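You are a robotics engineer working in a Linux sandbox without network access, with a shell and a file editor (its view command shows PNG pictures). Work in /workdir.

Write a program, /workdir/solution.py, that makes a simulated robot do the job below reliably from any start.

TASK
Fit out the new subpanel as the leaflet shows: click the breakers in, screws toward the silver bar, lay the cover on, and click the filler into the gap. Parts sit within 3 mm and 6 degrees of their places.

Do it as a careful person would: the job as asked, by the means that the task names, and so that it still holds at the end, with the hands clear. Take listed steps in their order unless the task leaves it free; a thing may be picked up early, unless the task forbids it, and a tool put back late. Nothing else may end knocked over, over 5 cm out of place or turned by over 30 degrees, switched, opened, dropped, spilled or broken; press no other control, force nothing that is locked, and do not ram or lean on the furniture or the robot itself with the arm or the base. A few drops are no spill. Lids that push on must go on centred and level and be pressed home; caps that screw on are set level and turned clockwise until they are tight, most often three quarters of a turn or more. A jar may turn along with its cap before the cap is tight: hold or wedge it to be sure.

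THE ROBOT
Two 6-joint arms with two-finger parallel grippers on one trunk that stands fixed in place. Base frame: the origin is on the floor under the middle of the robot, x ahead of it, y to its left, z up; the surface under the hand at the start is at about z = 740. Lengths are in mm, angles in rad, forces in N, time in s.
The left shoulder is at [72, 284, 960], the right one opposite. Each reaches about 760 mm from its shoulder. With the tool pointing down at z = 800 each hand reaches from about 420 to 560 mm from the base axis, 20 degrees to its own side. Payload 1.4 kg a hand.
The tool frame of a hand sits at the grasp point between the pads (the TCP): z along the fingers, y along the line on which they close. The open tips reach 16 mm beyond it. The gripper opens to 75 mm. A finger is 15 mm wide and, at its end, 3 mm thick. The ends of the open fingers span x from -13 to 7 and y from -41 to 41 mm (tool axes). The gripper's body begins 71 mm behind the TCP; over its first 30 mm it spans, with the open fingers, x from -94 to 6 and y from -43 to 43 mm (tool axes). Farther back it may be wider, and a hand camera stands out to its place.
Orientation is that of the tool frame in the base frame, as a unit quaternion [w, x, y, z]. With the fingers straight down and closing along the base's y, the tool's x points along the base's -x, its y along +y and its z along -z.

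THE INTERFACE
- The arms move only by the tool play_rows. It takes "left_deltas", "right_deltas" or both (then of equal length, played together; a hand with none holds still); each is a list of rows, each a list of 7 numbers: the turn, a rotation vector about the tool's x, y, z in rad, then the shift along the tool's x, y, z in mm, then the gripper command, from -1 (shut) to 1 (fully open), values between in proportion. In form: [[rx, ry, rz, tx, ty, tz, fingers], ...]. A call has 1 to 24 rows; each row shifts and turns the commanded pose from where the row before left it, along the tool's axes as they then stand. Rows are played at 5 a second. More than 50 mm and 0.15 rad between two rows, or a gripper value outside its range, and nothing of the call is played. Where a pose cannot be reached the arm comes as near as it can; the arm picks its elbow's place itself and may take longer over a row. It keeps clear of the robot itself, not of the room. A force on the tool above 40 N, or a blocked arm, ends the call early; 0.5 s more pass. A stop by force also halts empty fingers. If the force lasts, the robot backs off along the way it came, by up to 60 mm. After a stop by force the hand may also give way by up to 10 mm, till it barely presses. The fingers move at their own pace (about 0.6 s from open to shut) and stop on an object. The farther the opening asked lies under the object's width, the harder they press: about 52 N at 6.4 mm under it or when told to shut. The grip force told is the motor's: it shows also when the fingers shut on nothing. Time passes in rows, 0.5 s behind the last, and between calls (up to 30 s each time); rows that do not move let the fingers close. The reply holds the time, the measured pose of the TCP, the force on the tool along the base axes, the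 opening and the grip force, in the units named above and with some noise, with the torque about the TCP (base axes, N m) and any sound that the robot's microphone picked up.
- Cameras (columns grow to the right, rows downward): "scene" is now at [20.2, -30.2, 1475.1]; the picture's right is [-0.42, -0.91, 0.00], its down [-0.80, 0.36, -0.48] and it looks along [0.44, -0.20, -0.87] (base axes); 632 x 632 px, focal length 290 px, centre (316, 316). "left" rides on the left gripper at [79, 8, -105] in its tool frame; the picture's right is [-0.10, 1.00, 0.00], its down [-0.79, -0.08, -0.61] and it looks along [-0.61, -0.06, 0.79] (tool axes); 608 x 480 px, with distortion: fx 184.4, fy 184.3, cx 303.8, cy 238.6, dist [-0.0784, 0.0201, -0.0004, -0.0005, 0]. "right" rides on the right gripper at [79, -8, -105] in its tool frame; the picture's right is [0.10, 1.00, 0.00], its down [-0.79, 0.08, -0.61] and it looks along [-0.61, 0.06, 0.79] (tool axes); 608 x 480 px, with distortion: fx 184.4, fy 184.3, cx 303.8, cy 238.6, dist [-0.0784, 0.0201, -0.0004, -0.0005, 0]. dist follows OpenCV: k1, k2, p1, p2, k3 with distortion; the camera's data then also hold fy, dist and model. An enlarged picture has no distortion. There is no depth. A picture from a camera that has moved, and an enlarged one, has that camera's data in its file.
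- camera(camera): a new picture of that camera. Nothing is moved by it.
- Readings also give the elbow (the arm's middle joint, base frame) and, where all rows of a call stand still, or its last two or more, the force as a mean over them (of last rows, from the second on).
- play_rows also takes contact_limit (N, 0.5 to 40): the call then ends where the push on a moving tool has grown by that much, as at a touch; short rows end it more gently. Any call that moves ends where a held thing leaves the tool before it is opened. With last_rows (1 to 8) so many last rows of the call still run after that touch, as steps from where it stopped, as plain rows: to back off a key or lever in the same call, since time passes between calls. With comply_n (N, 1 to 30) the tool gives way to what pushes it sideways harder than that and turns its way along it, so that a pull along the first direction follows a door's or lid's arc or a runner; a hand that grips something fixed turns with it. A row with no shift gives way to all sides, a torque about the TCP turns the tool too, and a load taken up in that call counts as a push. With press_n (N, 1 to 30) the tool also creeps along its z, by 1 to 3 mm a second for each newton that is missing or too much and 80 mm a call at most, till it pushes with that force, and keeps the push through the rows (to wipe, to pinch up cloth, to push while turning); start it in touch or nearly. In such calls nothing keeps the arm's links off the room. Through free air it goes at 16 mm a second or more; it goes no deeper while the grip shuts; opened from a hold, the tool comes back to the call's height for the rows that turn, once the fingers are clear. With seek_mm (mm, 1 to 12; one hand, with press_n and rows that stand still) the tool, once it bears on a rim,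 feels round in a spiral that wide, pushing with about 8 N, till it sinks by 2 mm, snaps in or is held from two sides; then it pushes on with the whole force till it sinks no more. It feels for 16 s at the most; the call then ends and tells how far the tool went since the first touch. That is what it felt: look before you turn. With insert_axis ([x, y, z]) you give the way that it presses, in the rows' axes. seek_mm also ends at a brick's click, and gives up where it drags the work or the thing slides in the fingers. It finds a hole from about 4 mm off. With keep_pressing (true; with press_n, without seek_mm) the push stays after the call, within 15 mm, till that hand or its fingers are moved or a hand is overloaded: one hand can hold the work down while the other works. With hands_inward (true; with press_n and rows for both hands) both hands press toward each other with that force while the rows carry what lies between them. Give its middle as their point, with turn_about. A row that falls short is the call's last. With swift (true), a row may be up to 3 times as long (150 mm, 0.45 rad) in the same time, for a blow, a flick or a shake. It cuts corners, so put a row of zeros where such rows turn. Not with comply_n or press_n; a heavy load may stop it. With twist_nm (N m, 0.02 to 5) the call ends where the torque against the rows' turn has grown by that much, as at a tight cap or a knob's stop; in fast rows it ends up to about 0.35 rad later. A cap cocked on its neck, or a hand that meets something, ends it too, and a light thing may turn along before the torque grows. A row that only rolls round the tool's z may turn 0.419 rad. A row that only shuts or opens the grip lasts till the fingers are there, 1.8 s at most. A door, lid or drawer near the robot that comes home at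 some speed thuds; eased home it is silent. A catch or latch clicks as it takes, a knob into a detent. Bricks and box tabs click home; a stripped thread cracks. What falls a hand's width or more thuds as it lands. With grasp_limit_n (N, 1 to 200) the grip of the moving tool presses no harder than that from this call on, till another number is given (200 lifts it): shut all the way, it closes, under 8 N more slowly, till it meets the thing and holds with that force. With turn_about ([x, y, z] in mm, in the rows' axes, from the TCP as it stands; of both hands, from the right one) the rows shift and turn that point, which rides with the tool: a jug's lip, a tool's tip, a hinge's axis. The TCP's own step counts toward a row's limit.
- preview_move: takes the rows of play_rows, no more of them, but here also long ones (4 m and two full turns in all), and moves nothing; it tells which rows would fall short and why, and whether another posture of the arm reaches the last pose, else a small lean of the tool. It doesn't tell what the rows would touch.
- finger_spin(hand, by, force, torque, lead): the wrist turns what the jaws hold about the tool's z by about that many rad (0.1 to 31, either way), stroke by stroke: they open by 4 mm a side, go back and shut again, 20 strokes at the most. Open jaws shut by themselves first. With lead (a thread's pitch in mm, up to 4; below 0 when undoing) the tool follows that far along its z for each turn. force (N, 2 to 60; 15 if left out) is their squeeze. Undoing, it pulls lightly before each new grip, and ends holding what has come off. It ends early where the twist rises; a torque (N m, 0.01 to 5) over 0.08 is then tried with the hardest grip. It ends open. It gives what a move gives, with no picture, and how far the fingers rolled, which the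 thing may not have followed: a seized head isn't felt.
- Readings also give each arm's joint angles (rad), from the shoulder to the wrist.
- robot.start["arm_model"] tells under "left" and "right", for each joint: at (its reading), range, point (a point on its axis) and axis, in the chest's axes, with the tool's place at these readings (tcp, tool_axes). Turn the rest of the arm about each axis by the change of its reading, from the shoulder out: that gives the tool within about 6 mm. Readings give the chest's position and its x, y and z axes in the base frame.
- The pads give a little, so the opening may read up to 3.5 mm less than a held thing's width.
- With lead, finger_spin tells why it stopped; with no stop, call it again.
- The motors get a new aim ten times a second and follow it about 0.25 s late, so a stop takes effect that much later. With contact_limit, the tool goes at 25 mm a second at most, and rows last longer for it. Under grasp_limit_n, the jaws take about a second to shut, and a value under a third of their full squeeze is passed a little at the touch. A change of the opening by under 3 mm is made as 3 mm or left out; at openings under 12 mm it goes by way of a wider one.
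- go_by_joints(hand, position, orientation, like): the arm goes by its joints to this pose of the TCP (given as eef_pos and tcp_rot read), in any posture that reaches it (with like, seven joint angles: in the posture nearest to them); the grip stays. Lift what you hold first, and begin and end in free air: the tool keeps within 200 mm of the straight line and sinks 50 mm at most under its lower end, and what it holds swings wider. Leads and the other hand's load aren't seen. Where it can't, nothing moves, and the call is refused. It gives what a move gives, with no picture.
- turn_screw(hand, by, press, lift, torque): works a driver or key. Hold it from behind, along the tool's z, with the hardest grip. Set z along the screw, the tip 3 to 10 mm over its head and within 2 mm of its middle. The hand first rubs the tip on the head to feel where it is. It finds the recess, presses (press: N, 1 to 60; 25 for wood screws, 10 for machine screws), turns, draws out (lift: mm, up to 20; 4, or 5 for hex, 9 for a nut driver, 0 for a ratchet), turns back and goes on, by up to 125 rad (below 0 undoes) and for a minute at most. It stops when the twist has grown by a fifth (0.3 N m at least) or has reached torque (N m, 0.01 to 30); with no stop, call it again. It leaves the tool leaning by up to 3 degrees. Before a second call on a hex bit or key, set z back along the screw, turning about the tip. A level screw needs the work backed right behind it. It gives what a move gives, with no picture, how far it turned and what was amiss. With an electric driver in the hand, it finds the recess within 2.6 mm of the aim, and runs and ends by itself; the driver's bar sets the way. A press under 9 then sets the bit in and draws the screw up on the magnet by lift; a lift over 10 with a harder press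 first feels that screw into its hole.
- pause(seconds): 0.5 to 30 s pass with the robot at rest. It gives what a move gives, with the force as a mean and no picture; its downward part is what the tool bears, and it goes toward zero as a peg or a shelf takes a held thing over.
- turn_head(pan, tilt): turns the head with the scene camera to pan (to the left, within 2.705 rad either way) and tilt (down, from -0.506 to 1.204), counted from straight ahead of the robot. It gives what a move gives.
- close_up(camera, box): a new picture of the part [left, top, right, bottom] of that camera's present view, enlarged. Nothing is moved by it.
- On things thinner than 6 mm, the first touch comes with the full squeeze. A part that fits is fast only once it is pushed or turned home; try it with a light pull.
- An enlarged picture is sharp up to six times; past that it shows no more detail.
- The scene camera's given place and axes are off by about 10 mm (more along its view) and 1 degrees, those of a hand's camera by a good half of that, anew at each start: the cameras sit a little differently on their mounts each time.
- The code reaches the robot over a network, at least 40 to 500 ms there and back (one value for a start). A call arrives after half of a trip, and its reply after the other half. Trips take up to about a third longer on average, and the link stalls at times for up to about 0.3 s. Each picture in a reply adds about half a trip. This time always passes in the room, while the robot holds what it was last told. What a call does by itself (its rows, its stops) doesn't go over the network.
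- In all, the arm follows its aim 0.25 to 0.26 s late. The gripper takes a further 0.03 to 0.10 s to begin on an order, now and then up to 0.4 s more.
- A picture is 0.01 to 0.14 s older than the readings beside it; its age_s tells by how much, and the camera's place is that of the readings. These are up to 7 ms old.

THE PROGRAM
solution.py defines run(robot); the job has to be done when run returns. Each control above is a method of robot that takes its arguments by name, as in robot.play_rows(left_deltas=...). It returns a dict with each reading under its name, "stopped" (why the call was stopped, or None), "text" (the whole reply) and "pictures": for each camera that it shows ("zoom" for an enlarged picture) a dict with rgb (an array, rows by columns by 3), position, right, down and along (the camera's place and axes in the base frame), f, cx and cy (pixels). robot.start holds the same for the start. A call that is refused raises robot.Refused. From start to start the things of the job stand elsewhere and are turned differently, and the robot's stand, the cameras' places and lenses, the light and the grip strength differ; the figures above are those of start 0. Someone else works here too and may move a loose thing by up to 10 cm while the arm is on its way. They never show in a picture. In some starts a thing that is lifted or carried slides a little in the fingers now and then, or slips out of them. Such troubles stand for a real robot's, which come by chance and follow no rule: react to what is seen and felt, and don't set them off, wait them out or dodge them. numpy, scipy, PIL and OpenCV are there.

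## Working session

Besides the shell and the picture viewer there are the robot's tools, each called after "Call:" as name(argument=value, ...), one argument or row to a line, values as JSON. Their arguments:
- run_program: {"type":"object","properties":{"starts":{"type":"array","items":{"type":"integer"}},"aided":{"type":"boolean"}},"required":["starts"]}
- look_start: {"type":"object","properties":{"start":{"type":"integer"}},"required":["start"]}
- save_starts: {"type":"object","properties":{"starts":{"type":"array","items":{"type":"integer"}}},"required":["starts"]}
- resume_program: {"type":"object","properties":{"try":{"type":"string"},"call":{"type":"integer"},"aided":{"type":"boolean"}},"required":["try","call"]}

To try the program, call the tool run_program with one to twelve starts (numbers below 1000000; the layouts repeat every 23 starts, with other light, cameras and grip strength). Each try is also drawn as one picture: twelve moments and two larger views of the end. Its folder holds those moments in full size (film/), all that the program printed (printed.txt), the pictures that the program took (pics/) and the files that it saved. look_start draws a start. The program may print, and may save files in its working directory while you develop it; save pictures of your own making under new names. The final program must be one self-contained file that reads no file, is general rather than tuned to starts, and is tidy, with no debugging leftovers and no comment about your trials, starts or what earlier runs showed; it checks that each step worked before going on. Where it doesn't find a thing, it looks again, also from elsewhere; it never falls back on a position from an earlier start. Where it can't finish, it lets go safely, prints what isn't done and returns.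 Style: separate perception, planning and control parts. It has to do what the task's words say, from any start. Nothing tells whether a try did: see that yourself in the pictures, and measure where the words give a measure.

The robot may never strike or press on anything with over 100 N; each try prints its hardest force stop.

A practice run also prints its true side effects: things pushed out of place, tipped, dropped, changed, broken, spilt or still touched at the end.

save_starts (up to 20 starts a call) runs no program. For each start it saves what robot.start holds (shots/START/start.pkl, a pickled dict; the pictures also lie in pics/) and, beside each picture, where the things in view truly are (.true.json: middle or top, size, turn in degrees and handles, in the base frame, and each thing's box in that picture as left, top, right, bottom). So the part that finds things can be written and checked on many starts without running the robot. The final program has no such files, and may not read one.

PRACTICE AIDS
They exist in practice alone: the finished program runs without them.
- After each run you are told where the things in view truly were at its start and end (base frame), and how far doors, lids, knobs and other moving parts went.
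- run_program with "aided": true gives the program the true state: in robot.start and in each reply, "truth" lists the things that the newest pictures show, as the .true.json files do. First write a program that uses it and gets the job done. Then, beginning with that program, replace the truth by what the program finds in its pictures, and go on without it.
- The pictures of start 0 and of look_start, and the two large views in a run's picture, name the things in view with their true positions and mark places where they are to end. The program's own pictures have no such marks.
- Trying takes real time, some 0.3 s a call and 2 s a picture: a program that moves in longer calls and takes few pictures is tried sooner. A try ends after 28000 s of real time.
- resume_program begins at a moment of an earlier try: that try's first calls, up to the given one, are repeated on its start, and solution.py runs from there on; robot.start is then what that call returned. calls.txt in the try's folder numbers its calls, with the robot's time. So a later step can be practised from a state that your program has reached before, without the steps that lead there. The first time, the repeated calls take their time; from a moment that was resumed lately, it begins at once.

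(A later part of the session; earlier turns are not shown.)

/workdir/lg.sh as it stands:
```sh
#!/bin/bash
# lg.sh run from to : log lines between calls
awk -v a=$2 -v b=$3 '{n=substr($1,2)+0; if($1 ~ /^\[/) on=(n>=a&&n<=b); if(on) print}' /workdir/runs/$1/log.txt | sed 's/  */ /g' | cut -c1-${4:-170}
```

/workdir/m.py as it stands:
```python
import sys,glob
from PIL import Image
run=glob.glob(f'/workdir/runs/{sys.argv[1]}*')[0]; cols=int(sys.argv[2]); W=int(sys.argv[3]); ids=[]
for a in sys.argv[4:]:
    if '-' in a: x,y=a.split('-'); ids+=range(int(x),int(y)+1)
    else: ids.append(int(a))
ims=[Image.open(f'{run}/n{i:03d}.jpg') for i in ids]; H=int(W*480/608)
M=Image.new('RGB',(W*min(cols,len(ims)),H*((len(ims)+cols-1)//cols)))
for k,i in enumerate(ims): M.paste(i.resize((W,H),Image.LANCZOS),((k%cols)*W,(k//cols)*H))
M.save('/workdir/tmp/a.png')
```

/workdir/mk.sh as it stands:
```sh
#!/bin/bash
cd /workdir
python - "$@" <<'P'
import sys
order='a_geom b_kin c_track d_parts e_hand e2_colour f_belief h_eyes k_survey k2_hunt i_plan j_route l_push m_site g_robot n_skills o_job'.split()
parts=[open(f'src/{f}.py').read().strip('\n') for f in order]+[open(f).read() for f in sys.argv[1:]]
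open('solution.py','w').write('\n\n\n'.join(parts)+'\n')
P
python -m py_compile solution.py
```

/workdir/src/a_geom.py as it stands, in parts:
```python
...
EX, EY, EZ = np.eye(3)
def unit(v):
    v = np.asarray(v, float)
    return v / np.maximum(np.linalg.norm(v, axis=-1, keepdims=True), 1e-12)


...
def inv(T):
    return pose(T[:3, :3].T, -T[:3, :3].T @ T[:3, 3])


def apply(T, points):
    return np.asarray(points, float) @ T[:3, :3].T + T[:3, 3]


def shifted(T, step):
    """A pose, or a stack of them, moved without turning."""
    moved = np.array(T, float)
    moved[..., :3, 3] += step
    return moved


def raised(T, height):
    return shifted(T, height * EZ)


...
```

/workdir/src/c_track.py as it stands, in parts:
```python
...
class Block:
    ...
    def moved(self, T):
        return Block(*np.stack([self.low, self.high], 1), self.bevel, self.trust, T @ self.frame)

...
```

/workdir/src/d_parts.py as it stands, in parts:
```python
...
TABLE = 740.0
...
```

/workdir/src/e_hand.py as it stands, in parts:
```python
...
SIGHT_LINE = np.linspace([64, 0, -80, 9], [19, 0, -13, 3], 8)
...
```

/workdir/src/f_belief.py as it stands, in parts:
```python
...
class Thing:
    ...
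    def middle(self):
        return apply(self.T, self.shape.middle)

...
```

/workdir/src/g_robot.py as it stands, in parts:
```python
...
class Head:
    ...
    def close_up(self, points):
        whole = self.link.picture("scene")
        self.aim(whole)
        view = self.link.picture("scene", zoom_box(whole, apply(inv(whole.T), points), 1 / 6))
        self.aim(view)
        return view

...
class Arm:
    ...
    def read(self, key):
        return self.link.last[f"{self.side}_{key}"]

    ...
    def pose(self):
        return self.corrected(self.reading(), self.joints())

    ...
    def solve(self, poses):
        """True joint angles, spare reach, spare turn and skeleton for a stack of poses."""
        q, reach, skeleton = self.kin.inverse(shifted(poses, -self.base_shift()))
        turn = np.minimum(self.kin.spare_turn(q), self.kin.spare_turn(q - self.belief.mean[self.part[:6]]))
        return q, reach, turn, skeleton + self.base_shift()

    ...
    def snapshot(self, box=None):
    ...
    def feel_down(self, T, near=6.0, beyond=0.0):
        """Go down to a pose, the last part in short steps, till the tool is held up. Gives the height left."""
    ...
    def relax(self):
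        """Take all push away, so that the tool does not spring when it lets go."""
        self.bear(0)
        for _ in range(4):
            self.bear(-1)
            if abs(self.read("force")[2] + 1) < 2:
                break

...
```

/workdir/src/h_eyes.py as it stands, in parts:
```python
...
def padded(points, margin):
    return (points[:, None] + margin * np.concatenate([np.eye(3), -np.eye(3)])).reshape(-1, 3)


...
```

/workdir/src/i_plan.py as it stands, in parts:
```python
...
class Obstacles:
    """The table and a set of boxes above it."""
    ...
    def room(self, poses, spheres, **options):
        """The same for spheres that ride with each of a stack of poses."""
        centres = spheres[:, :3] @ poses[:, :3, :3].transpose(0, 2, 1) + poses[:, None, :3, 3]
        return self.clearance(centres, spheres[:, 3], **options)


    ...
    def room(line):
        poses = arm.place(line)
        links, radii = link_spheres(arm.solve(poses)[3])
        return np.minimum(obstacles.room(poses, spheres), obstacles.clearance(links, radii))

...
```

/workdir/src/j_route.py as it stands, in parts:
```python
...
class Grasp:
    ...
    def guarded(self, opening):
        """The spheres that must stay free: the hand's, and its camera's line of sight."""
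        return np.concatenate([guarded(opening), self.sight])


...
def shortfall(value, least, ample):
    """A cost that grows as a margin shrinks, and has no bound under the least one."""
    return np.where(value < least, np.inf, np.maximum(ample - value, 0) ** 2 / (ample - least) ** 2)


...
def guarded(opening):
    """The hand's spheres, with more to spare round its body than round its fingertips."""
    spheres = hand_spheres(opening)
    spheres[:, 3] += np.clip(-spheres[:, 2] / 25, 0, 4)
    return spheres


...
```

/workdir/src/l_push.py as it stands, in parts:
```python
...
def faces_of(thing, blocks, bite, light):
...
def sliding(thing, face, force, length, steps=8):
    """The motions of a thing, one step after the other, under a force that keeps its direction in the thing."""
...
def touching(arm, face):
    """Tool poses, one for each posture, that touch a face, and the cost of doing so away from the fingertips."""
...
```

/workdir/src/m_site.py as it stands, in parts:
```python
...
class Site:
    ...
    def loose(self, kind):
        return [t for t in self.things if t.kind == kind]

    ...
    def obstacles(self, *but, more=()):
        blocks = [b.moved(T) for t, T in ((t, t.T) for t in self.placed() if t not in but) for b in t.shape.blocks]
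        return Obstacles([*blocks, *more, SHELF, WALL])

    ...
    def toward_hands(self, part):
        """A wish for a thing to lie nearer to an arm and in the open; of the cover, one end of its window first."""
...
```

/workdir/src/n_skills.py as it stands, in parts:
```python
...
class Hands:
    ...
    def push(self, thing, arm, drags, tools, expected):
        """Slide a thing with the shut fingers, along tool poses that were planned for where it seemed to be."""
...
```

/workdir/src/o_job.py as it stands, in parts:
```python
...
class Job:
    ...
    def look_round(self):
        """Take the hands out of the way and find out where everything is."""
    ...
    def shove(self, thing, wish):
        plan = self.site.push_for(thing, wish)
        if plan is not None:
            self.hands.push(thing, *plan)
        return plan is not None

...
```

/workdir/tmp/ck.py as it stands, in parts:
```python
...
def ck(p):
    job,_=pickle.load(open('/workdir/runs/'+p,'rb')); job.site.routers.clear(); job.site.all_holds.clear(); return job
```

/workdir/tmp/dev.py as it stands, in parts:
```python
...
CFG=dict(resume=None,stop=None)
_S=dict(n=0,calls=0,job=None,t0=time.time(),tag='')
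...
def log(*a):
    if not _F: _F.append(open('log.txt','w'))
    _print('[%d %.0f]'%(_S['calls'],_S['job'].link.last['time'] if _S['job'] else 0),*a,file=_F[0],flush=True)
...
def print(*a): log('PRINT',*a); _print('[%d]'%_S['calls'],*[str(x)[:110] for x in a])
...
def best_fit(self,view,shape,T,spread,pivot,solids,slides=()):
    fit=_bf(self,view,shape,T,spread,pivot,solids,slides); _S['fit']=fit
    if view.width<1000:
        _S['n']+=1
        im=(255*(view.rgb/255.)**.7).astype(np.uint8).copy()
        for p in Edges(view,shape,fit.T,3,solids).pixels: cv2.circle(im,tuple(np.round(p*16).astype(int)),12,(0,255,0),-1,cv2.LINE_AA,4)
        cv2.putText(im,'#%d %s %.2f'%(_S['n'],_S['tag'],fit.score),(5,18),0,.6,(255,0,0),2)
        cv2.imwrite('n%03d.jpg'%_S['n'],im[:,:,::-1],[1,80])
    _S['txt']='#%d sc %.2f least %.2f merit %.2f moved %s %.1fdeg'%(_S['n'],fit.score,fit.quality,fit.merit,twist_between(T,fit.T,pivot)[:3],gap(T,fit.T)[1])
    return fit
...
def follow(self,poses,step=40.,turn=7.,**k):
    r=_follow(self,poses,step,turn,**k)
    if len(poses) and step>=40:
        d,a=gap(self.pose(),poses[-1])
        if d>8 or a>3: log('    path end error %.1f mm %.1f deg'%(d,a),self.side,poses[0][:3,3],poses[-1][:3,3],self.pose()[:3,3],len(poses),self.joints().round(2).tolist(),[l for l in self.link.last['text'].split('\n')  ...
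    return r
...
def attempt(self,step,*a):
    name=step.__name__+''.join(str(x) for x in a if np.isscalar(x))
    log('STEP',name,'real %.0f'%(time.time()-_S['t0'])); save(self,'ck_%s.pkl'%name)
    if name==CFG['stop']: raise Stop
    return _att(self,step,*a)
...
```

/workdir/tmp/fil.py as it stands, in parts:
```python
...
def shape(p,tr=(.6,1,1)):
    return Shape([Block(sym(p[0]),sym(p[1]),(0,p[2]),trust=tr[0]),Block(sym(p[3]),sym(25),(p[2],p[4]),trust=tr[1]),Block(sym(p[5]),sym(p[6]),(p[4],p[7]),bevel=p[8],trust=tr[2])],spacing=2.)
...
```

View /workdir/tmp/a.png

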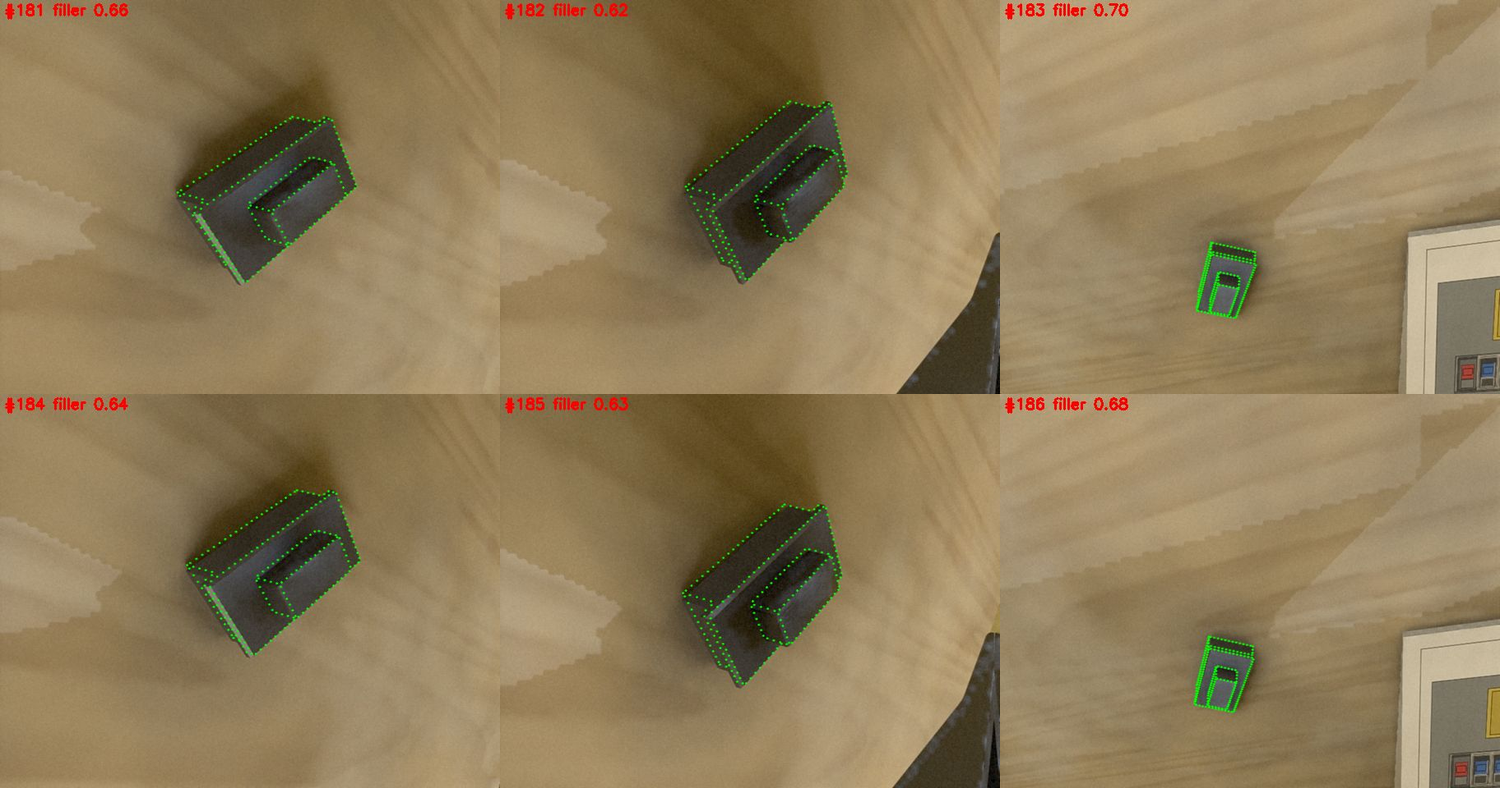

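View /workdir/runs/046_start28/film/09_1867s.png

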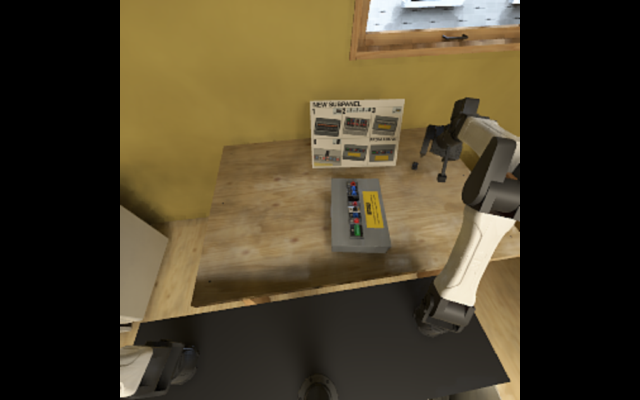

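```bash
cd /workdir; cat src/e_hand.py; sed -n '/def push_for/,/def mark_spots/p' src/m_site.py | head -60; cat > tmp/cfg.py <<'E'
def main(job):
    job.attempt(job.prepare)
    f=job.site.filler
    old=Hands.drag_along
    def shot(tag):
        v=job.head.close_up(padded(f.middle[None],45)); _S['n']+=1
        im=(255*(v.rgb/255.)**.7).astype(np.uint8).copy(); cv2.putText(im,tag,(5,18),0,.6,(255,0,0),2); cv2.imwrite('n%03d.jpg'%_S['n'],im[:,:,::-1],[1,85]); log('shot',_S['n'],tag)
    def hshot(arm,tag):
        v=arm.snapshot([204,170,404,328]); _S['n']+=1
        im=(255*(v.rgb/255.)**.7).astype(np.uint8).copy(); cv2.putText(im,tag,(5,18),0,.6,(255,0,0),2); cv2.imwrite('n%03d.jpg'%_S['n'],im[:,:,::-1],[1,85]); log('shot',_S['n'],tag)
    def drag_along(self, arm, start, way, press=7.0):
        log('tool axes',start[:3,:3].round(2).tolist())
        arm.feel_down(start, 0, 16)
        shot('down'); hshot(arm,'down')
        height = arm.pose()[2, 3]
        for k,T in enumerate([arm.pose()] * 3 + way + way[-1:]):
            here = arm.pose()[2, 3]
            log('   at',arm.pose()[:3,3],'want',T[:3,3],arm.read('force'))
            if here < height - 8: break
            arm.follow([raised(T, here - T[2, 3] - 0.55 * (press - arm.read("force")[2]))], 8)
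            if k in (2,4,6): shot('k%d'%k); hshot(arm,'k%d'%k)
        arm.relax()
    Hands.drag_along=drag_along
    job.shove(f,job.site.toward_hands(f))
CFG['main']=main
E
./mk.sh tmp/dev.py tmp/cfg.py
```

```text
# ======================================================================================
# The hand and the arm as spheres, for clearance
# ======================================================================================

OPEN = 75.0
TIP = 15.0
PAD = np.array([3.0, 0.0, TIP - 5])


def finger_back(z):
    """Where a finger's slanted edge lies along the tool's x."""
    return np.interp(z, (-52, -35, -2, 8, 14), (-92, -52, -18, -7, -3))


def finger_spheres():
    """x, y beyond the pad, z and radius of the spheres that fill one finger."""
    spheres = []
    for z in (13.5, 10.5, 7, 3, -2, -8, -15, -23, -32, -42, -52):
        radius = np.interp(z, (-52, -32, -15, 13.5), (13, 8, 4.5, 1.5))
        back = finger_back(z)
        count = int(np.ceil((8 - back - 2 * radius) / (1.6 * radius + 1))) + 1
        spheres += [(x, radius, z, radius) for x in np.linspace(back + radius, 8 - radius, count)]
    return np.array(spheres)


FINGER = finger_spheres()
HAND_BODY = np.array([(x, y, -78, 13) for x in (-83, -57, -31, -5) for y in (-32, 0, 32)]
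                     + [(-44, 0, -105, 33), (-80, 0, -100, 17), (-44, 0, -135, 35), (-44, 0, -178, 58)]
                     + [(x, 0, -112, 10) for x in (0, 20, 40, 60)] + [(86, 0, -111, 25)], float)
SIGHT_LINE = np.linspace([64, 0, -80, 9], [19, 0, -13, 3], 8)


def hand_spheres(opening):
    finger = FINGER + [0, opening / 2, 0, 0]
    return np.concatenate([finger, finger * [1, -1, 1, 1], HAND_BODY])


def link_spheres(skeleton):
    """Spheres along upper arm and forearm, and in the motor that juts out from the wrist, for a stack of skeletons."""
    shoulder, elbow, wrist = (skeleton[:, k, None] for k in range(3))
    t = np.linspace(0, 1, 5)[:, None]
    centres = [shoulder + t[2:-1] * (elbow - shoulder), elbow + t * (wrist - elbow), skeleton[:, 3:]]
    return np.concatenate(centres, 1), np.array([55, 55, 62, 52, 48, 48, 52, 42, 42], float)


def hand_solids(opening):
    """Convex solids that hold the fingers and their rail, as planes in the tool frame."""
    finger = np.array([[0, -1, 0, 0.5], [1, 0, 0, 9], [0, 0, 1, 15], [0, 0, -1, 75],
                       [-0.62, 0, 0.78, 12.5], [0, 0.92, 0.39, 9]])
    finger[:, 3] += finger[:, 1] * opening / 2
    rail = Block((-100, 10), sym(max(45, opening / 2 + 30)), (-90, -58)).planes()
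    return np.array([finger, finger * [1, -1, 1, 1], rail])
    def push_for(self, thing, wish):
        """The plan of the best push for a thing, or None."""
        blocks, length = thing.shape.blocks, {"panel": 130, "cover": 90, "filler": 30}.get(thing.kind, 50)
        if thing is self.panel:
            blocks = blocks[:4]
        faces = faces_of(thing, blocks, 16 if thing is self.panel else 14, thing not in (self.panel, self.cover))
        return plan_push(self.arms, thing, faces, self.obstacles(thing), wish, length)

    def toward_hands(self, part):
        """A wish for a thing to lie nearer to an arm and in the open; of the cover, one end of its window first."""
        radius, obstacles = np.linalg.norm(np.ptp(part.corners, axis=0)[:2]) / 2.8, self.obstacles(part)
        base = min((a.kin.base[:2] for a in self.arms), key=lambda b: np.linalg.norm(part.middle[:2] - b))
        ends = np.array([[x, SLOT_LINE, 0, 1] for x in sym(130)]).T
        low, high = self.spots.min(0), self.spots.max(0)

        def wish(poses):
            middles = (poses @ np.r_[part.shape.middle, 1])[:, :2]
            reach = np.linalg.norm(middles - base, axis=1)
            room = obstacles.room(poses, np.array([[*part.shape.middle, radius]]), cap=70, table=False)
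            outside = np.linalg.norm(middles - np.clip(middles, low, high + [300, 0]), axis=1)
            cost = np.abs(reach - np.clip(reach, 330, 430)) + 0.5 * (70 - room) + outside
            if part is self.cover:
                cost += 2 * np.maximum(np.linalg.norm((poses @ ends)[:, :2] - base[:, None], axis=1).min(1) - 540, 0)
            return cost
        return wish

    def toward_pose(self, goal):
        def wish(poses):
            turn = np.linalg.norm(poses[:, :3, 0] - goal[:3, 0], axis=1)
            return np.linalg.norm(poses[:, :3, 3] - goal[:3, 3], axis=1) + 120 * turn
        return wish
```

Call:
run_program(
  starts=[28],
  aided=true,
)

```text
start 28: the program ran to its end; ended at 101 s after 75 calls; force stops 0; side effects: none; picture: runs/047_start28/film.png
truly, at the start (base frame, mm): new subpanel middle [455.0, -227.0, 774.0], turned -10.0 degrees; subpanel cover middle [776.0, 146.0, 750.0], turned -95.0 degrees; double breaker middle [496.0, 255.0, 765.0], turned 34.0 degrees; twenty amp breaker middle [514.0, -3.0, 752.0], turned -106.0 degrees; fifteen amp breaker middle [540.0, -665.0, 752.0], turned -44.0 degrees; ground fault breaker middle [521.0, 178.0, 752.0], turned -147.0 degrees; twenty amp breaker middle [379.0, 60.0, 752.0], turned 11.0 degrees; fifteen amp breaker middle [493.0, -554.0, 752.0], turned 151.0 degrees; fifteen amp breaker middle [394.0, -695.0, 752.0], turned -113.0 degrees; twenty amp breaker middle [488.0, -446.0, 752.0], turned 110.0 degrees; filler plate middle [723.0, -606.0, 750.0], turned -125.0 degrees
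truly, at the end (base frame, mm): new subpanel middle [455.0, -227.0, 774.0], turned -10.0 degrees; subpanel cover middle [776.0, 146.0, 750.0], turned -95.0 degrees; double breaker middle [496.0, 255.0, 765.0], turned 34.0 degrees; twenty amp breaker middle [514.0, -3.0, 752.0], turned -106.0 degrees; fifteen amp breaker middle [540.0, -665.0, 752.0], turned -44.0 degrees; ground fault breaker middle [521.0, 178.0, 752.0], turned -147.0 degrees; twenty amp breaker middle [379.0, 60.0, 752.0], turned 11.0 degrees; fifteen amp breaker middle [493.0, -554.0, 752.0], turned 151.0 degrees; twenty amp breaker middle [488.0, -446.0, 752.0], turned 110.0 degrees; filler plate middle [725.0, -608.0, 750.0], turned -124.0 degrees; leaflet middle [837.0, -305.0, 873.0], turned -96.0 degrees
```

```bash
cd /workdir; ./lg.sh 047_start28 29 80 200; python m.py 047_start28 4 400 7 9 11 13 8 10 12 14
```

```text
[29 59] look right panel #4 sc 0.80 least 0.80 merit 0.80 moved [-2.2 -1.2 -0.5] 0.4deg 
[29 59] drag right filler [ 715.4 -605.7 749.9] -> [ 659. -585.1 749.9] at [ 0.3 2.6 29. ]
[32 65] look right filler #5 sc 0.64 least 0.64 merit 0.62 moved [ 3.8 4.2 -4.8] 1.3deg 
[34 66] look right filler #6 sc 0.57 least 0.48 merit 0.56 moved [1.3 1.5 0.9] 0.7deg 
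[35 68] tool axes [[-0.42, -0.38, 0.82], [-0.91, 0.18, -0.38], [-0.0, -0.91, -0.42]]
[50 82] feel left -8.1 [-4.8, 1.9, 9.6]
[52 82] shot 7 down
[53 82] shot 8 down
[53 82] at [ 711.4 -593. 765.2] want [ 711.4 -593. 765.2] [-4.8, 1.9, 9.6]
[54 84] at [ 711.4 -593.6 765.8] want [ 711.4 -593. 765.2] [3.4, -0.9, 6.4]
[55 85] at [ 711.4 -593.6 765.8] want [ 711.4 -593. 765.2] [2.9, -1.2, 5.7]
[58 86] shot 9 k2
[59 86] shot 10 k2
[59 86] at [ 711.8 -593. 765.8] want [ 703. -590.9 768.3] [1.3, -0.3, 7.5]
[60 88] at [ 703.4 -590.1 766.2] want [ 695.9 -588.4 768.3] [2.4, 0.0, 5.4]
[63 88] shot 11 k4
[64 88] shot 12 k4
[64 88] at [ 696.7 -587.9 766.2] want [ 688.9 -585.9 768.3] [7.0, -2.0, 4.0]
[65 90] at [ 688.6 -586.4 766.4] want [ 681.8 -583.3 768.3] [5.3, -2.8, 3.7]
[68 91] shot 13 k6
[69 91] shot 14 k6
[69 91] at [ 677.9 -581.4 757.1] want [ 674.7 -580.8 768.3] [1.7, 1.3, 3.9]
[70 93] bear 0.0 [-1.3, 0.3, 4.7] [-0.03, 0.09, 0.03] 
[71 94] bear -1.0 [-2.0, 0.7, -0.8] [-0.02, -0.04, -0.01] 
[75 100] look right filler #15 sc 0.67 least 0.67 merit 0.65 moved [ 45.3 -23.1 1.1] 0.7deg 
[75 100] pushed to [ 715.5 -607.5 749.9] 56
```

View /workdir/tmp/a.png

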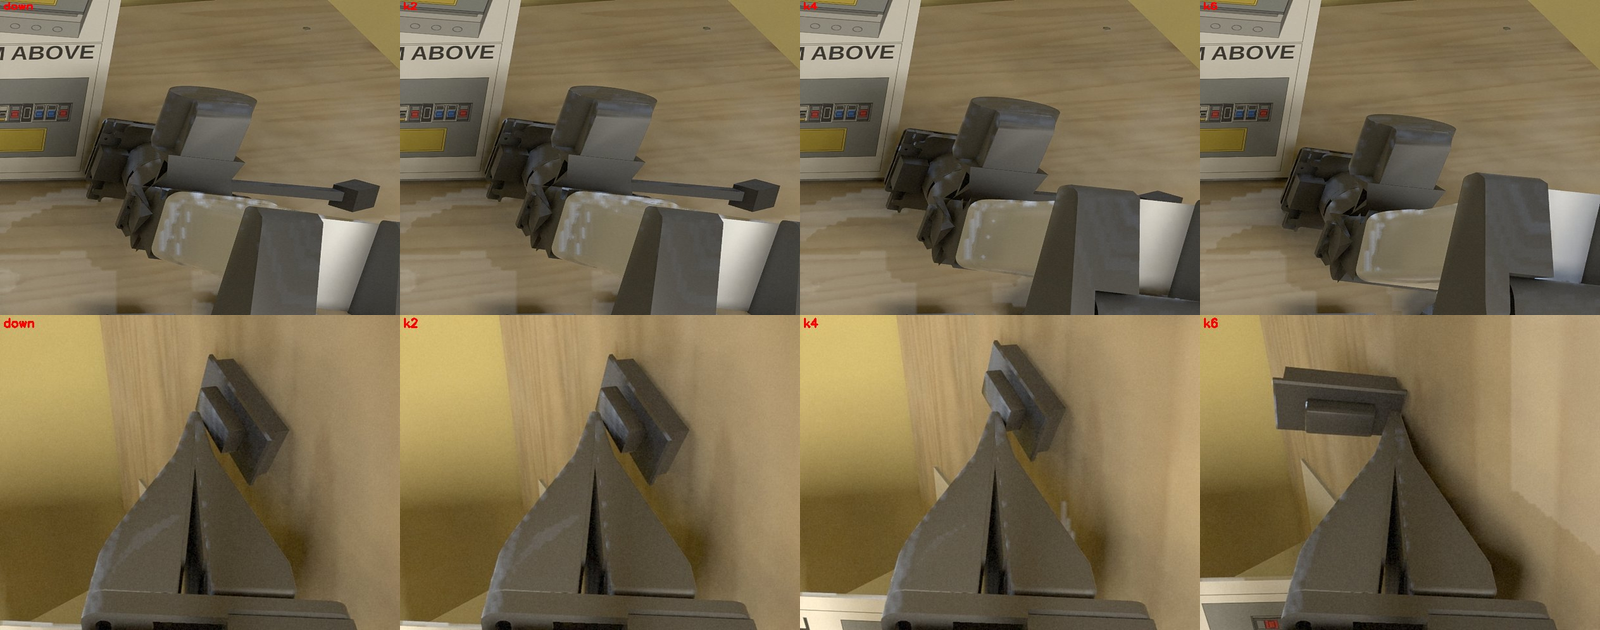

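```bash
cd /workdir; cat tmp/ck.py; cat > tmp/t1.py <<'E'
exec(open('tmp/ck.py').read())
job=ck('046_start28/ck_fit_filler.pkl'); s=job.site; f=s.filler; arm=job.arms[1]
print(f.middle, np.linalg.norm((f.middle-arm.kin.base)[:2]))
wish=s.toward_hands(f)
faces=faces_of(f,f.shape.blocks,14,True)
own=Obstacles([b.moved(f.T) for b in f.shape.blocks]); others=s.obstacles(f)
names=[(sw,el,ro) for sw in (-22,0,22) for el in (20, 25, 31, 38, 46, 56, 70, 85) for ro in (-90, -65, -35, 0, 35, 65, 90)]
for face in faces:
    tools,cost=touching(arm,face)
    offs=[5*face.normal+h*EZ for h in (45,22,10,0)]
    for o in (offs[0],offs[3]):
        _,reach,turn,_=arm.solve(shifted(tools,o)); cost=cost+0.3*shortfall(reach,2,25)+0.3*shortfall(turn,.05,.25)
    sp=np.concatenate([guarded(0),SIGHT_LINE]); ok=[]
    for k in np.argsort(cost)[:np.isfinite(cost).sum()]:
        poses=np.array([shifted(tools[k],o) for o in offs])
        if own.room(poses,sp).min()>1.5: ok.append((names[k],round(cost[k],2)))
    g=max((wish(f.T[None])-wish(sliding(f,face,d,30*(1+face.on_top))@f.T)).max() for d in face.directions)
    print(apply(inv(f.T),face.point).round(1),(f.T[:3,:3].T@face.normal).round(1),'tip %.0f gain %.0f'%(face.tip-TABLE,g),ok[:6])
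E
python tmp/t1.py
```

```text
import types,sys,pickle
exec(open('/workdir/tmp/lib.py').read())
m=types.ModuleType('sol'); m.__dict__.update(globals()); sys.modules['sol']=m
def ck(p):
    job,_=pickle.load(open('/workdir/runs/'+p,'rb')); job.site.routers.clear(); job.site.all_holds.clear(); return job
[ 716.69 -603.86  749.85] 723.5787249845173
[ 12.4 -15.9   5. ] [1. 0. 0.] tip 3 gain 14 []
[12.4 -7.9  5. ] [1. 0. 0.] tip 3 gain 14 []
[12.4  0.   5. ] [1. 0. 0.] tip 3 gain 11 []
[12.4  8.   5. ] [1. 0. 0.] tip 3 gain 7 []
[12.4 15.9  5. ] [1. 0. 0.] tip 3 gain 5 [((0, 31, -65), np.float64(0.22)), ((0, 31, -90), np.float64(0.29)), ((-22, 38, 65), np.float64(0.61))]
[-12.4 -15.9   5. ] [-1. -0.  0.] tip 3 gain 1 [((0, 31, 90), np.float64(0.53))]
[-12.4  -7.9   5. ] [-1. -0.  0.] tip 3 gain 0 [((0, 31, 90), np.float64(0.26)), ((22, 31, -65), np.float64(0.55))]
[-12.4   0.    5. ] [-1. -0.  0.] tip 3 gain 0 [((0, 31, 90), np.float64(0.12)), ((22, 31, -65), np.float64(0.28)), ((0, 38, 90), np.float64(0.5))]
[-12.4   8.    5. ] [-1. -0.  0.] tip 3 gain 0 [((0, 31, 90), np.float64(0.09)), ((0, 31, 65), np.float64(0.13)), ((22, 31, -65), np.float64(0.15)), ((0, 38, 90), np.float64(0.24)), ((-22, 38, 65), np.float64(0.39)), ((22, 38, -65), np.float64(0.61))]
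[-12.4  15.9   5. ] [-1. -0.  0.] tip 3 gain 0 [((0, 31, 90), np.float64(0.09)), ((0, 31, 65), np.float64(0.1)), ((-22, 31, 65), np.float64(0.1)), ((0, 38, 90), np.float64(0.11)), ((-22, 31, 90), np.float64(0.12)), ((-22, 38, 90), np.float64(0.13))]
[-7.4 20.9  5. ] [0. 1. 0.] tip 3 gain -3 [((0, 38, -90), np.float64(0.1)), ((22, 38, -65), np.float64(0.1)), ((0, 31, -90), np.float64(0.1)), ((-22, 31, 90), np.float64(0.1)), ((0, 38, 90), np.float64(0.1)), ((22, 31, -65), np.float64(0.1))]
[-3.7 20.9  5. ] [0. 1. 0.] tip 3 gain -3 [((0, 38, -90), np.float64(0.1)), ((22, 38, -65), np.float64(0.1)), ((0, 31, -90), np.float64(0.1)), ((-22, 31, 90), np.float64(0.1)), ((-22, 38, 90), np.float64(0.1)), ((0, 38, 90), np.float64(0.1))]
[ 0.  20.9  5. ] [0. 1. 0.] tip 3 gain -3 [((0, 38, -90), np.float64(0.1)), ((22, 38, -65), np.float64(0.1)), ((-22, 31, 90), np.float64(0.1)), ((0, 31, -90), np.float64(0.1)), ((-22, 38, 90), np.float64(0.1)), ((22, 31, -65), np.float64(0.1))]
[ 3.7 20.9  5. ] [0. 1. 0.] tip 3 gain -3 [((0, 38, -90), np.float64(0.1)), ((22, 38, -65), np.float64(0.1)), ((-22, 31, 90), np.float64(0.1)), ((0, 31, -90), np.float64(0.1)), ((-22, 38, 90), np.float64(0.1)), ((22, 31, -65), np.float64(0.1))]
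[ 7.4 20.9  5. ] [0. 1. 0.] tip 3 gain -3 [((0, 38, -90), np.float64(0.1)), ((-22, 31, 90), np.float64(0.1)), ((22, 38, -65), np.float64(0.1)), ((0, 31, -90), np.float64(0.1)), ((-22, 38, 90), np.float64(0.1)), ((22, 31, -65), np.float64(0.1))]
[ -7.4 -20.9   5. ] [-0. -1.  0.] tip 3 gain 23 []
[ -3.7 -20.9   5. ] [-0. -1.  0.] tip 3 gain 26 []
[ -0.  -20.9   5. ] [-0. -1.  0.] tip 3 gain 28 []
[  3.7 -20.9   5. ] [-0. -1.  0.] tip 3 gain 30 []
[  7.4 -20.9   5. ] [-0. -1.  0.] tip 3 gain 30 []
[ 12.4 -20.   10.9] [1. 0. 0.] tip 3 gain 12 []
[ 12.4 -13.3  10.9] [1. 0. 0.] tip 3 gain 14 []
[12.4 -6.7 10.9] [1. 0. 0.] tip 3 gain 14 []
[12.4  0.  10.9] [1. 0. 0.] tip 3 gain 11 []
[12.4  6.7 10.9] [1. 0. 0.] tip 3 gain 8 [((-22, 31, 65), np.float64(0.46))]
[12.4 13.3 10.9] [1. 0. 0.] tip 3 gain 6 [((-22, 31, 65), np.float64(0.28)), ((0, 31, -65), np.float64(0.28)), ((0, 31, 65), np.float64(0.3)), ((0, 31, -90), np.float64(0.36))]
[12.4 20.  10.9] [1. 0. 0.] tip 3 gain 4 [((-22, 31, 65), np.float64(0.19)), ((22, 31, -90), np.float64(0.2)), ((0, 31, -90), np.float64(0.2)), ((0, 31, 65), np.float64(0.21)), ((22, 38, -90), np.float64(0.39)), ((-22, 38, 65), np.float64(0.61))]
[-12.4 -20.   10.9] [-1. -0.  0.] tip 3 gain 1 []
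[-12.4 -13.3  10.9] [-1. -0.  0.] tip 3 gain 0 [((0, 31, 90), np.float64(0.43))]
[-12.4  -6.7  10.9] [-1. -0.  0.] tip 3 gain 0 [((0, 31, 90), np.float64(0.23)), ((22, 31, -65), np.float64(0.66))]
[-12.4   0.   10.9] [-1. -0.  0.] tip 3 gain 0 [((0, 31, 90), np.float64(0.12)), ((22, 31, -65), np.float64(0.39)), ((0, 38, 90), np.float64(0.5))]
[-12.4   6.7  10.9] [-1. -0.  0.] tip 3 gain 0 [((0, 31, 90), np.float64(0.09)), ((0, 31, 65), np.float64(0.14)), ((22, 31, -65), np.float64(0.23)), ((0, 38, 90), np.float64(0.27)), ((0, 31, -65), np.float64(0.28)), ((-22, 38, 65), np.float64(0.55))]
[-12.4  13.3  10.9] [-1. -0.  0.] tip 3 gain 0 [((0, 31, 90), np.float64(0.09)), ((0, 31, 65), np.float64(0.1)), ((-22, 31, 65), np.float64(0.1)), ((-22, 31, 90), np.float64(0.12)), ((0, 38, 90), np.float64(0.14)), ((22, 31, -65), np.float64(0.15))]
[-12.4  20.   10.9] [-1. -0.  0.] tip 3 gain 0 [((0, 31, 90), np.float64(0.09)), ((0, 38, 90), np.float64(0.09)), ((0, 31, 65), np.float64(0.1)), ((-22, 31, 65), np.float64(0.1)), ((-22, 31, 90), np.float64(0.12)), ((-22, 38, 90), np.float64(0.14))]
[-7.4 25.  10.9] [0. 1. 0.] tip 3 gain -3 [((-22, 31, 65), np.float64(0.09)), ((0, 31, -65), np.float64(0.09)), ((-22, 38, 65), np.float64(0.09)), ((0, 38, -65), np.float64(0.09)), ((0, 38, -90), np.float64(0.1)), ((22, 38, -65), np.float64(0.1))]
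[-3.7 25.  10.9] [0. 1. 0.] tip 3 gain -3 [((-22, 31, 65), np.float64(0.09)), ((0, 31, -65), np.float64(0.09)), ((-22, 38, 65), np.float64(0.09)), ((0, 38, -65), np.float64(0.09)), ((0, 38, -90), np.float64(0.1)), ((22, 38, -65), np.float64(0.1))]
[-0.  25.  10.9] [0. 1. 0.] tip 3 gain -3 [((0, 31, -65), np.float64(0.09)), ((-22, 31, 65), np.float64(0.09)), ((-22, 38, 65), np.float64(0.09)), ((0, 38, -65), np.float64(0.09)), ((0, 38, -90), np.float64(0.1)), ((22, 38, -65), np.float64(0.1))]
[ 3.7 25.  10.9] [0. 1. 0.] tip 3 gain -3 [((0, 31, -65), np.float64(0.09)), ((-22, 31, 65), np.float64(0.09)), ((-22, 38, 65), np.float64(0.09)), ((0, 38, -65), np.float64(0.09)), ((0, 38, -90), np.float64(0.1)), ((22, 38, -65), np.float64(0.1))]
[ 7.4 25.  10.9] [0. 1. 0.] tip 3 gain -3 [((0, 31, -65), np.float64(0.09)), ((-22, 31, 65), np.float64(0.09)), ((-22, 38, 65), np.float64(0.09)), ((0, 38, -65), np.float64(0.1)), ((0, 38, -90), np.float64(0.1)), ((-22, 31, 90), np.float64(0.1))]
[ -7.4 -25.   10.9] [-0. -1.  0.] tip 3 gain 22 []
[ -3.7 -25.   10.9] [-0. -1.  0.] tip 3 gain 25 []
[  0.  -25.   10.9] [-0. -1.  0.] tip 3 gain 27 []
[  3.7 -25.   10.9] [-0. -1.  0.] tip 3 gain 29 []
[  7.4 -25.   10.9] [-0. -1.  0.] tip 3 gain 30 []
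[ 0.   0.  19.7] [0. 0. 1.] tip 20 gain 60 [((-22, 20, 90), np.float64(0.0)), ((-22, 25, 90), np.float64(0.0)), ((0, 20, -90), np.float64(0.0)), ((0, 20, 90), np.float64(0.0)), ((0, 25, -90), np.float64(0.0)), ((0, 25, 90), np.float64(0.0))]
```

```bash
cd /workdir; cat > tmp/cfg.py <<'E'
def main(job):
    job.attempt(job.prepare)
    s=job.site; f=s.filler; arm=job.arms[1]
    names=[(sw,el,ro) for sw in (-22,0,22) for el in (20, 25, 31, 38, 46, 56, 70, 85) for ro in (-90, -65, -35, 0, 35, 65, 90)]
    def trial(f,name,beyond=0,press=7.,length=20):
        face=[x for x in faces_of(f,f.shape.blocks,14,True) if x.on_top]
        face=min(face,key=lambda x:np.linalg.norm((x.point-f.middle)[:2]))
        d=unit((f.middle-arm.kin.base)*[1,1,0])
        tool=shifted(touching(arm,face)[0][names.index(name)],beyond*d)
        tools=[raised(tool,50),raised(tool,5)]+[shifted(tool,-d*k) for k in np.arange(7,length+1,7)]
        _,reach,turn,_=arm.solve(np.array(tools)); log('TRY',f.kind,name,beyond,press,'reach',reach.min(),turn.min())
        if reach.min()<0: return
        Hands.drag_along.__defaults__=(press,)
        p=f.middle.copy()
        try: job.hands.push(f,arm,True,tools,shifted(f.T,-d*length))
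        except Setback as e: log('setback',e); job.look_round()
        log('RESULT',f.kind,name,beyond,press,'got %.0f'%((p-f.middle)@d))
    trial(f,(0,25,90),0,13.)
    trial(f,(0,25,-90))
    trial(f,(0,31,90))
    trial(f,(0,31,65))
    trial(f,(0,25,90),22)
    trial(f,(0,38,90))
    b=min(s.loose('fifteen'),key=lambda t:np.linalg.norm(t.middle[:2]-[540,-665]))
    trial(b,(0,25,90))
    trial(b,(0,38,90))
CFG['main']=main
E
./mk.sh tmp/dev.py tmp/cfg.py
```

```text
(no output)
```

Call:
run_program(
  starts=[28],
  aided=true,
)

```text
start 28: the program ran to its end; ended at 362 s after 303 calls; force stops 0; side effects: none; picture: runs/048_start28/film.png
truly, at the start (base frame, mm): new subpanel middle [455.0, -227.0, 774.0], turned -10.0 degrees; subpanel cover middle [776.0, 146.0, 750.0], turned -95.0 degrees; double breaker middle [496.0, 255.0, 765.0], turned 34.0 degrees; twenty amp breaker middle [514.0, -3.0, 752.0], turned -106.0 degrees; fifteen amp breaker middle [540.0, -665.0, 752.0], turned -44.0 degrees; ground fault breaker middle [521.0, 178.0, 752.0], turned -147.0 degrees; twenty amp breaker middle [379.0, 60.0, 752.0], turned 11.0 degrees; fifteen amp breaker middle [493.0, -554.0, 752.0], turned 151.0 degrees; fifteen amp breaker middle [394.0, -695.0, 752.0], turned -113.0 degrees; twenty amp breaker middle [488.0, -446.0, 752.0], turned 110.0 degrees; filler plate middle [723.0, -606.0, 750.0], turned -125.0 degrees
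truly, at the end (base frame, mm): new subpanel middle [455.0, -227.0, 774.0], turned -10.0 degrees; subpanel cover middle [776.0, 146.0, 750.0], turned -95.0 degrees; double breaker middle [496.0, 255.0, 765.0], turned 34.0 degrees; twenty amp breaker middle [514.0, -3.0, 752.0], turned -106.0 degrees; fifteen amp breaker middle [537.0, -663.0, 752.0], turned -44.0 degrees; ground fault breaker middle [521.0, 178.0, 752.0], turned -147.0 degrees; twenty amp breaker middle [379.0, 60.0, 752.0], turned 11.0 degrees; fifteen amp breaker middle [493.0, -554.0, 752.0], turned 151.0 degrees; fifteen amp breaker middle [394.0, -695.0, 752.0], turned -114.0 degrees; twenty amp breaker middle [488.0, -446.0, 752.0], turned 110.0 degrees; filler plate middle [710.0, -600.0, 750.0], turned -126.0 degrees
```

```bash
cd /workdir; grep -E "TRY|RESULT|feel|setback|!|Error" runs/048_start28/log.txt | cut -c1-160
```

```text
[29 59] TRY filler (0, 25, 90) 0 13.0 reach 26.97318375330417 0.5205349219347828
[52 86]     feel left -9.7 [-5.7, 3.5, 9.9]
[67 103] RESULT filler (0, 25, 90) 0 13.0 got 2
[67 103] TRY filler (0, 25, -90) 0 7.0 reach 26.67362549591263 0.46678737726623387
[88 126]     feel left -8.3 [-8.0, 3.5, 10.9]
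[101 140] RESULT filler (0, 25, -90) 0 7.0 got 0
[101 140] TRY filler (0, 31, 90) 0 7.0 reach 15.663722327459084 0.5323269588217214
[121 162]     feel left -5.9 [-8.7, 4.2, 8.6]
[133 176] RESULT filler (0, 31, 90) 0 7.0 got 3
[133 176] TRY filler (0, 31, 65) 0 7.0 reach 8.091031345398221 0.5599379418633688
[149 193]     feel left -5.2 [-9.0, 4.6, 5.9]
[162 207] RESULT filler (0, 31, 65) 0 7.0 got 3
[162 207] TRY filler (0, 25, 90) 22 7.0 reach 5.470514511756733 0.45586335441649006
[187 234]     feel left -11.5 [-4.9, 2.3, 8.7]
[201 249] RESULT filler (0, 25, 90) 22 7.0 got 14
[201 249] TRY filler (0, 38, 90) 0 7.0 reach 16.246566553757077 0.5430684348565502
[226 275]     feel left -8.7 [-4.6, 2.8, 11.2]
[239 290] RESULT filler (0, 38, 90) 0 7.0 got 2
[239 290] TRY fifteen (0, 25, 90) 0 7.0 reach 160.27553656034644 0.5302722009868499
[260 313]     feel left -10.5 [-0.2, 1.7, 9.8]
[273 328] RESULT fifteen (0, 25, 90) 0 7.0 got 6
[273 328] TRY fifteen (0, 38, 90) 0 7.0 reach 143.65215824865913 0.5433615080442027
[291 348]     feel left -9.2 [-1.2, 0.3, 9.2]
[303 362] RESULT fifteen (0, 38, 90) 0 7.0 got 1
```

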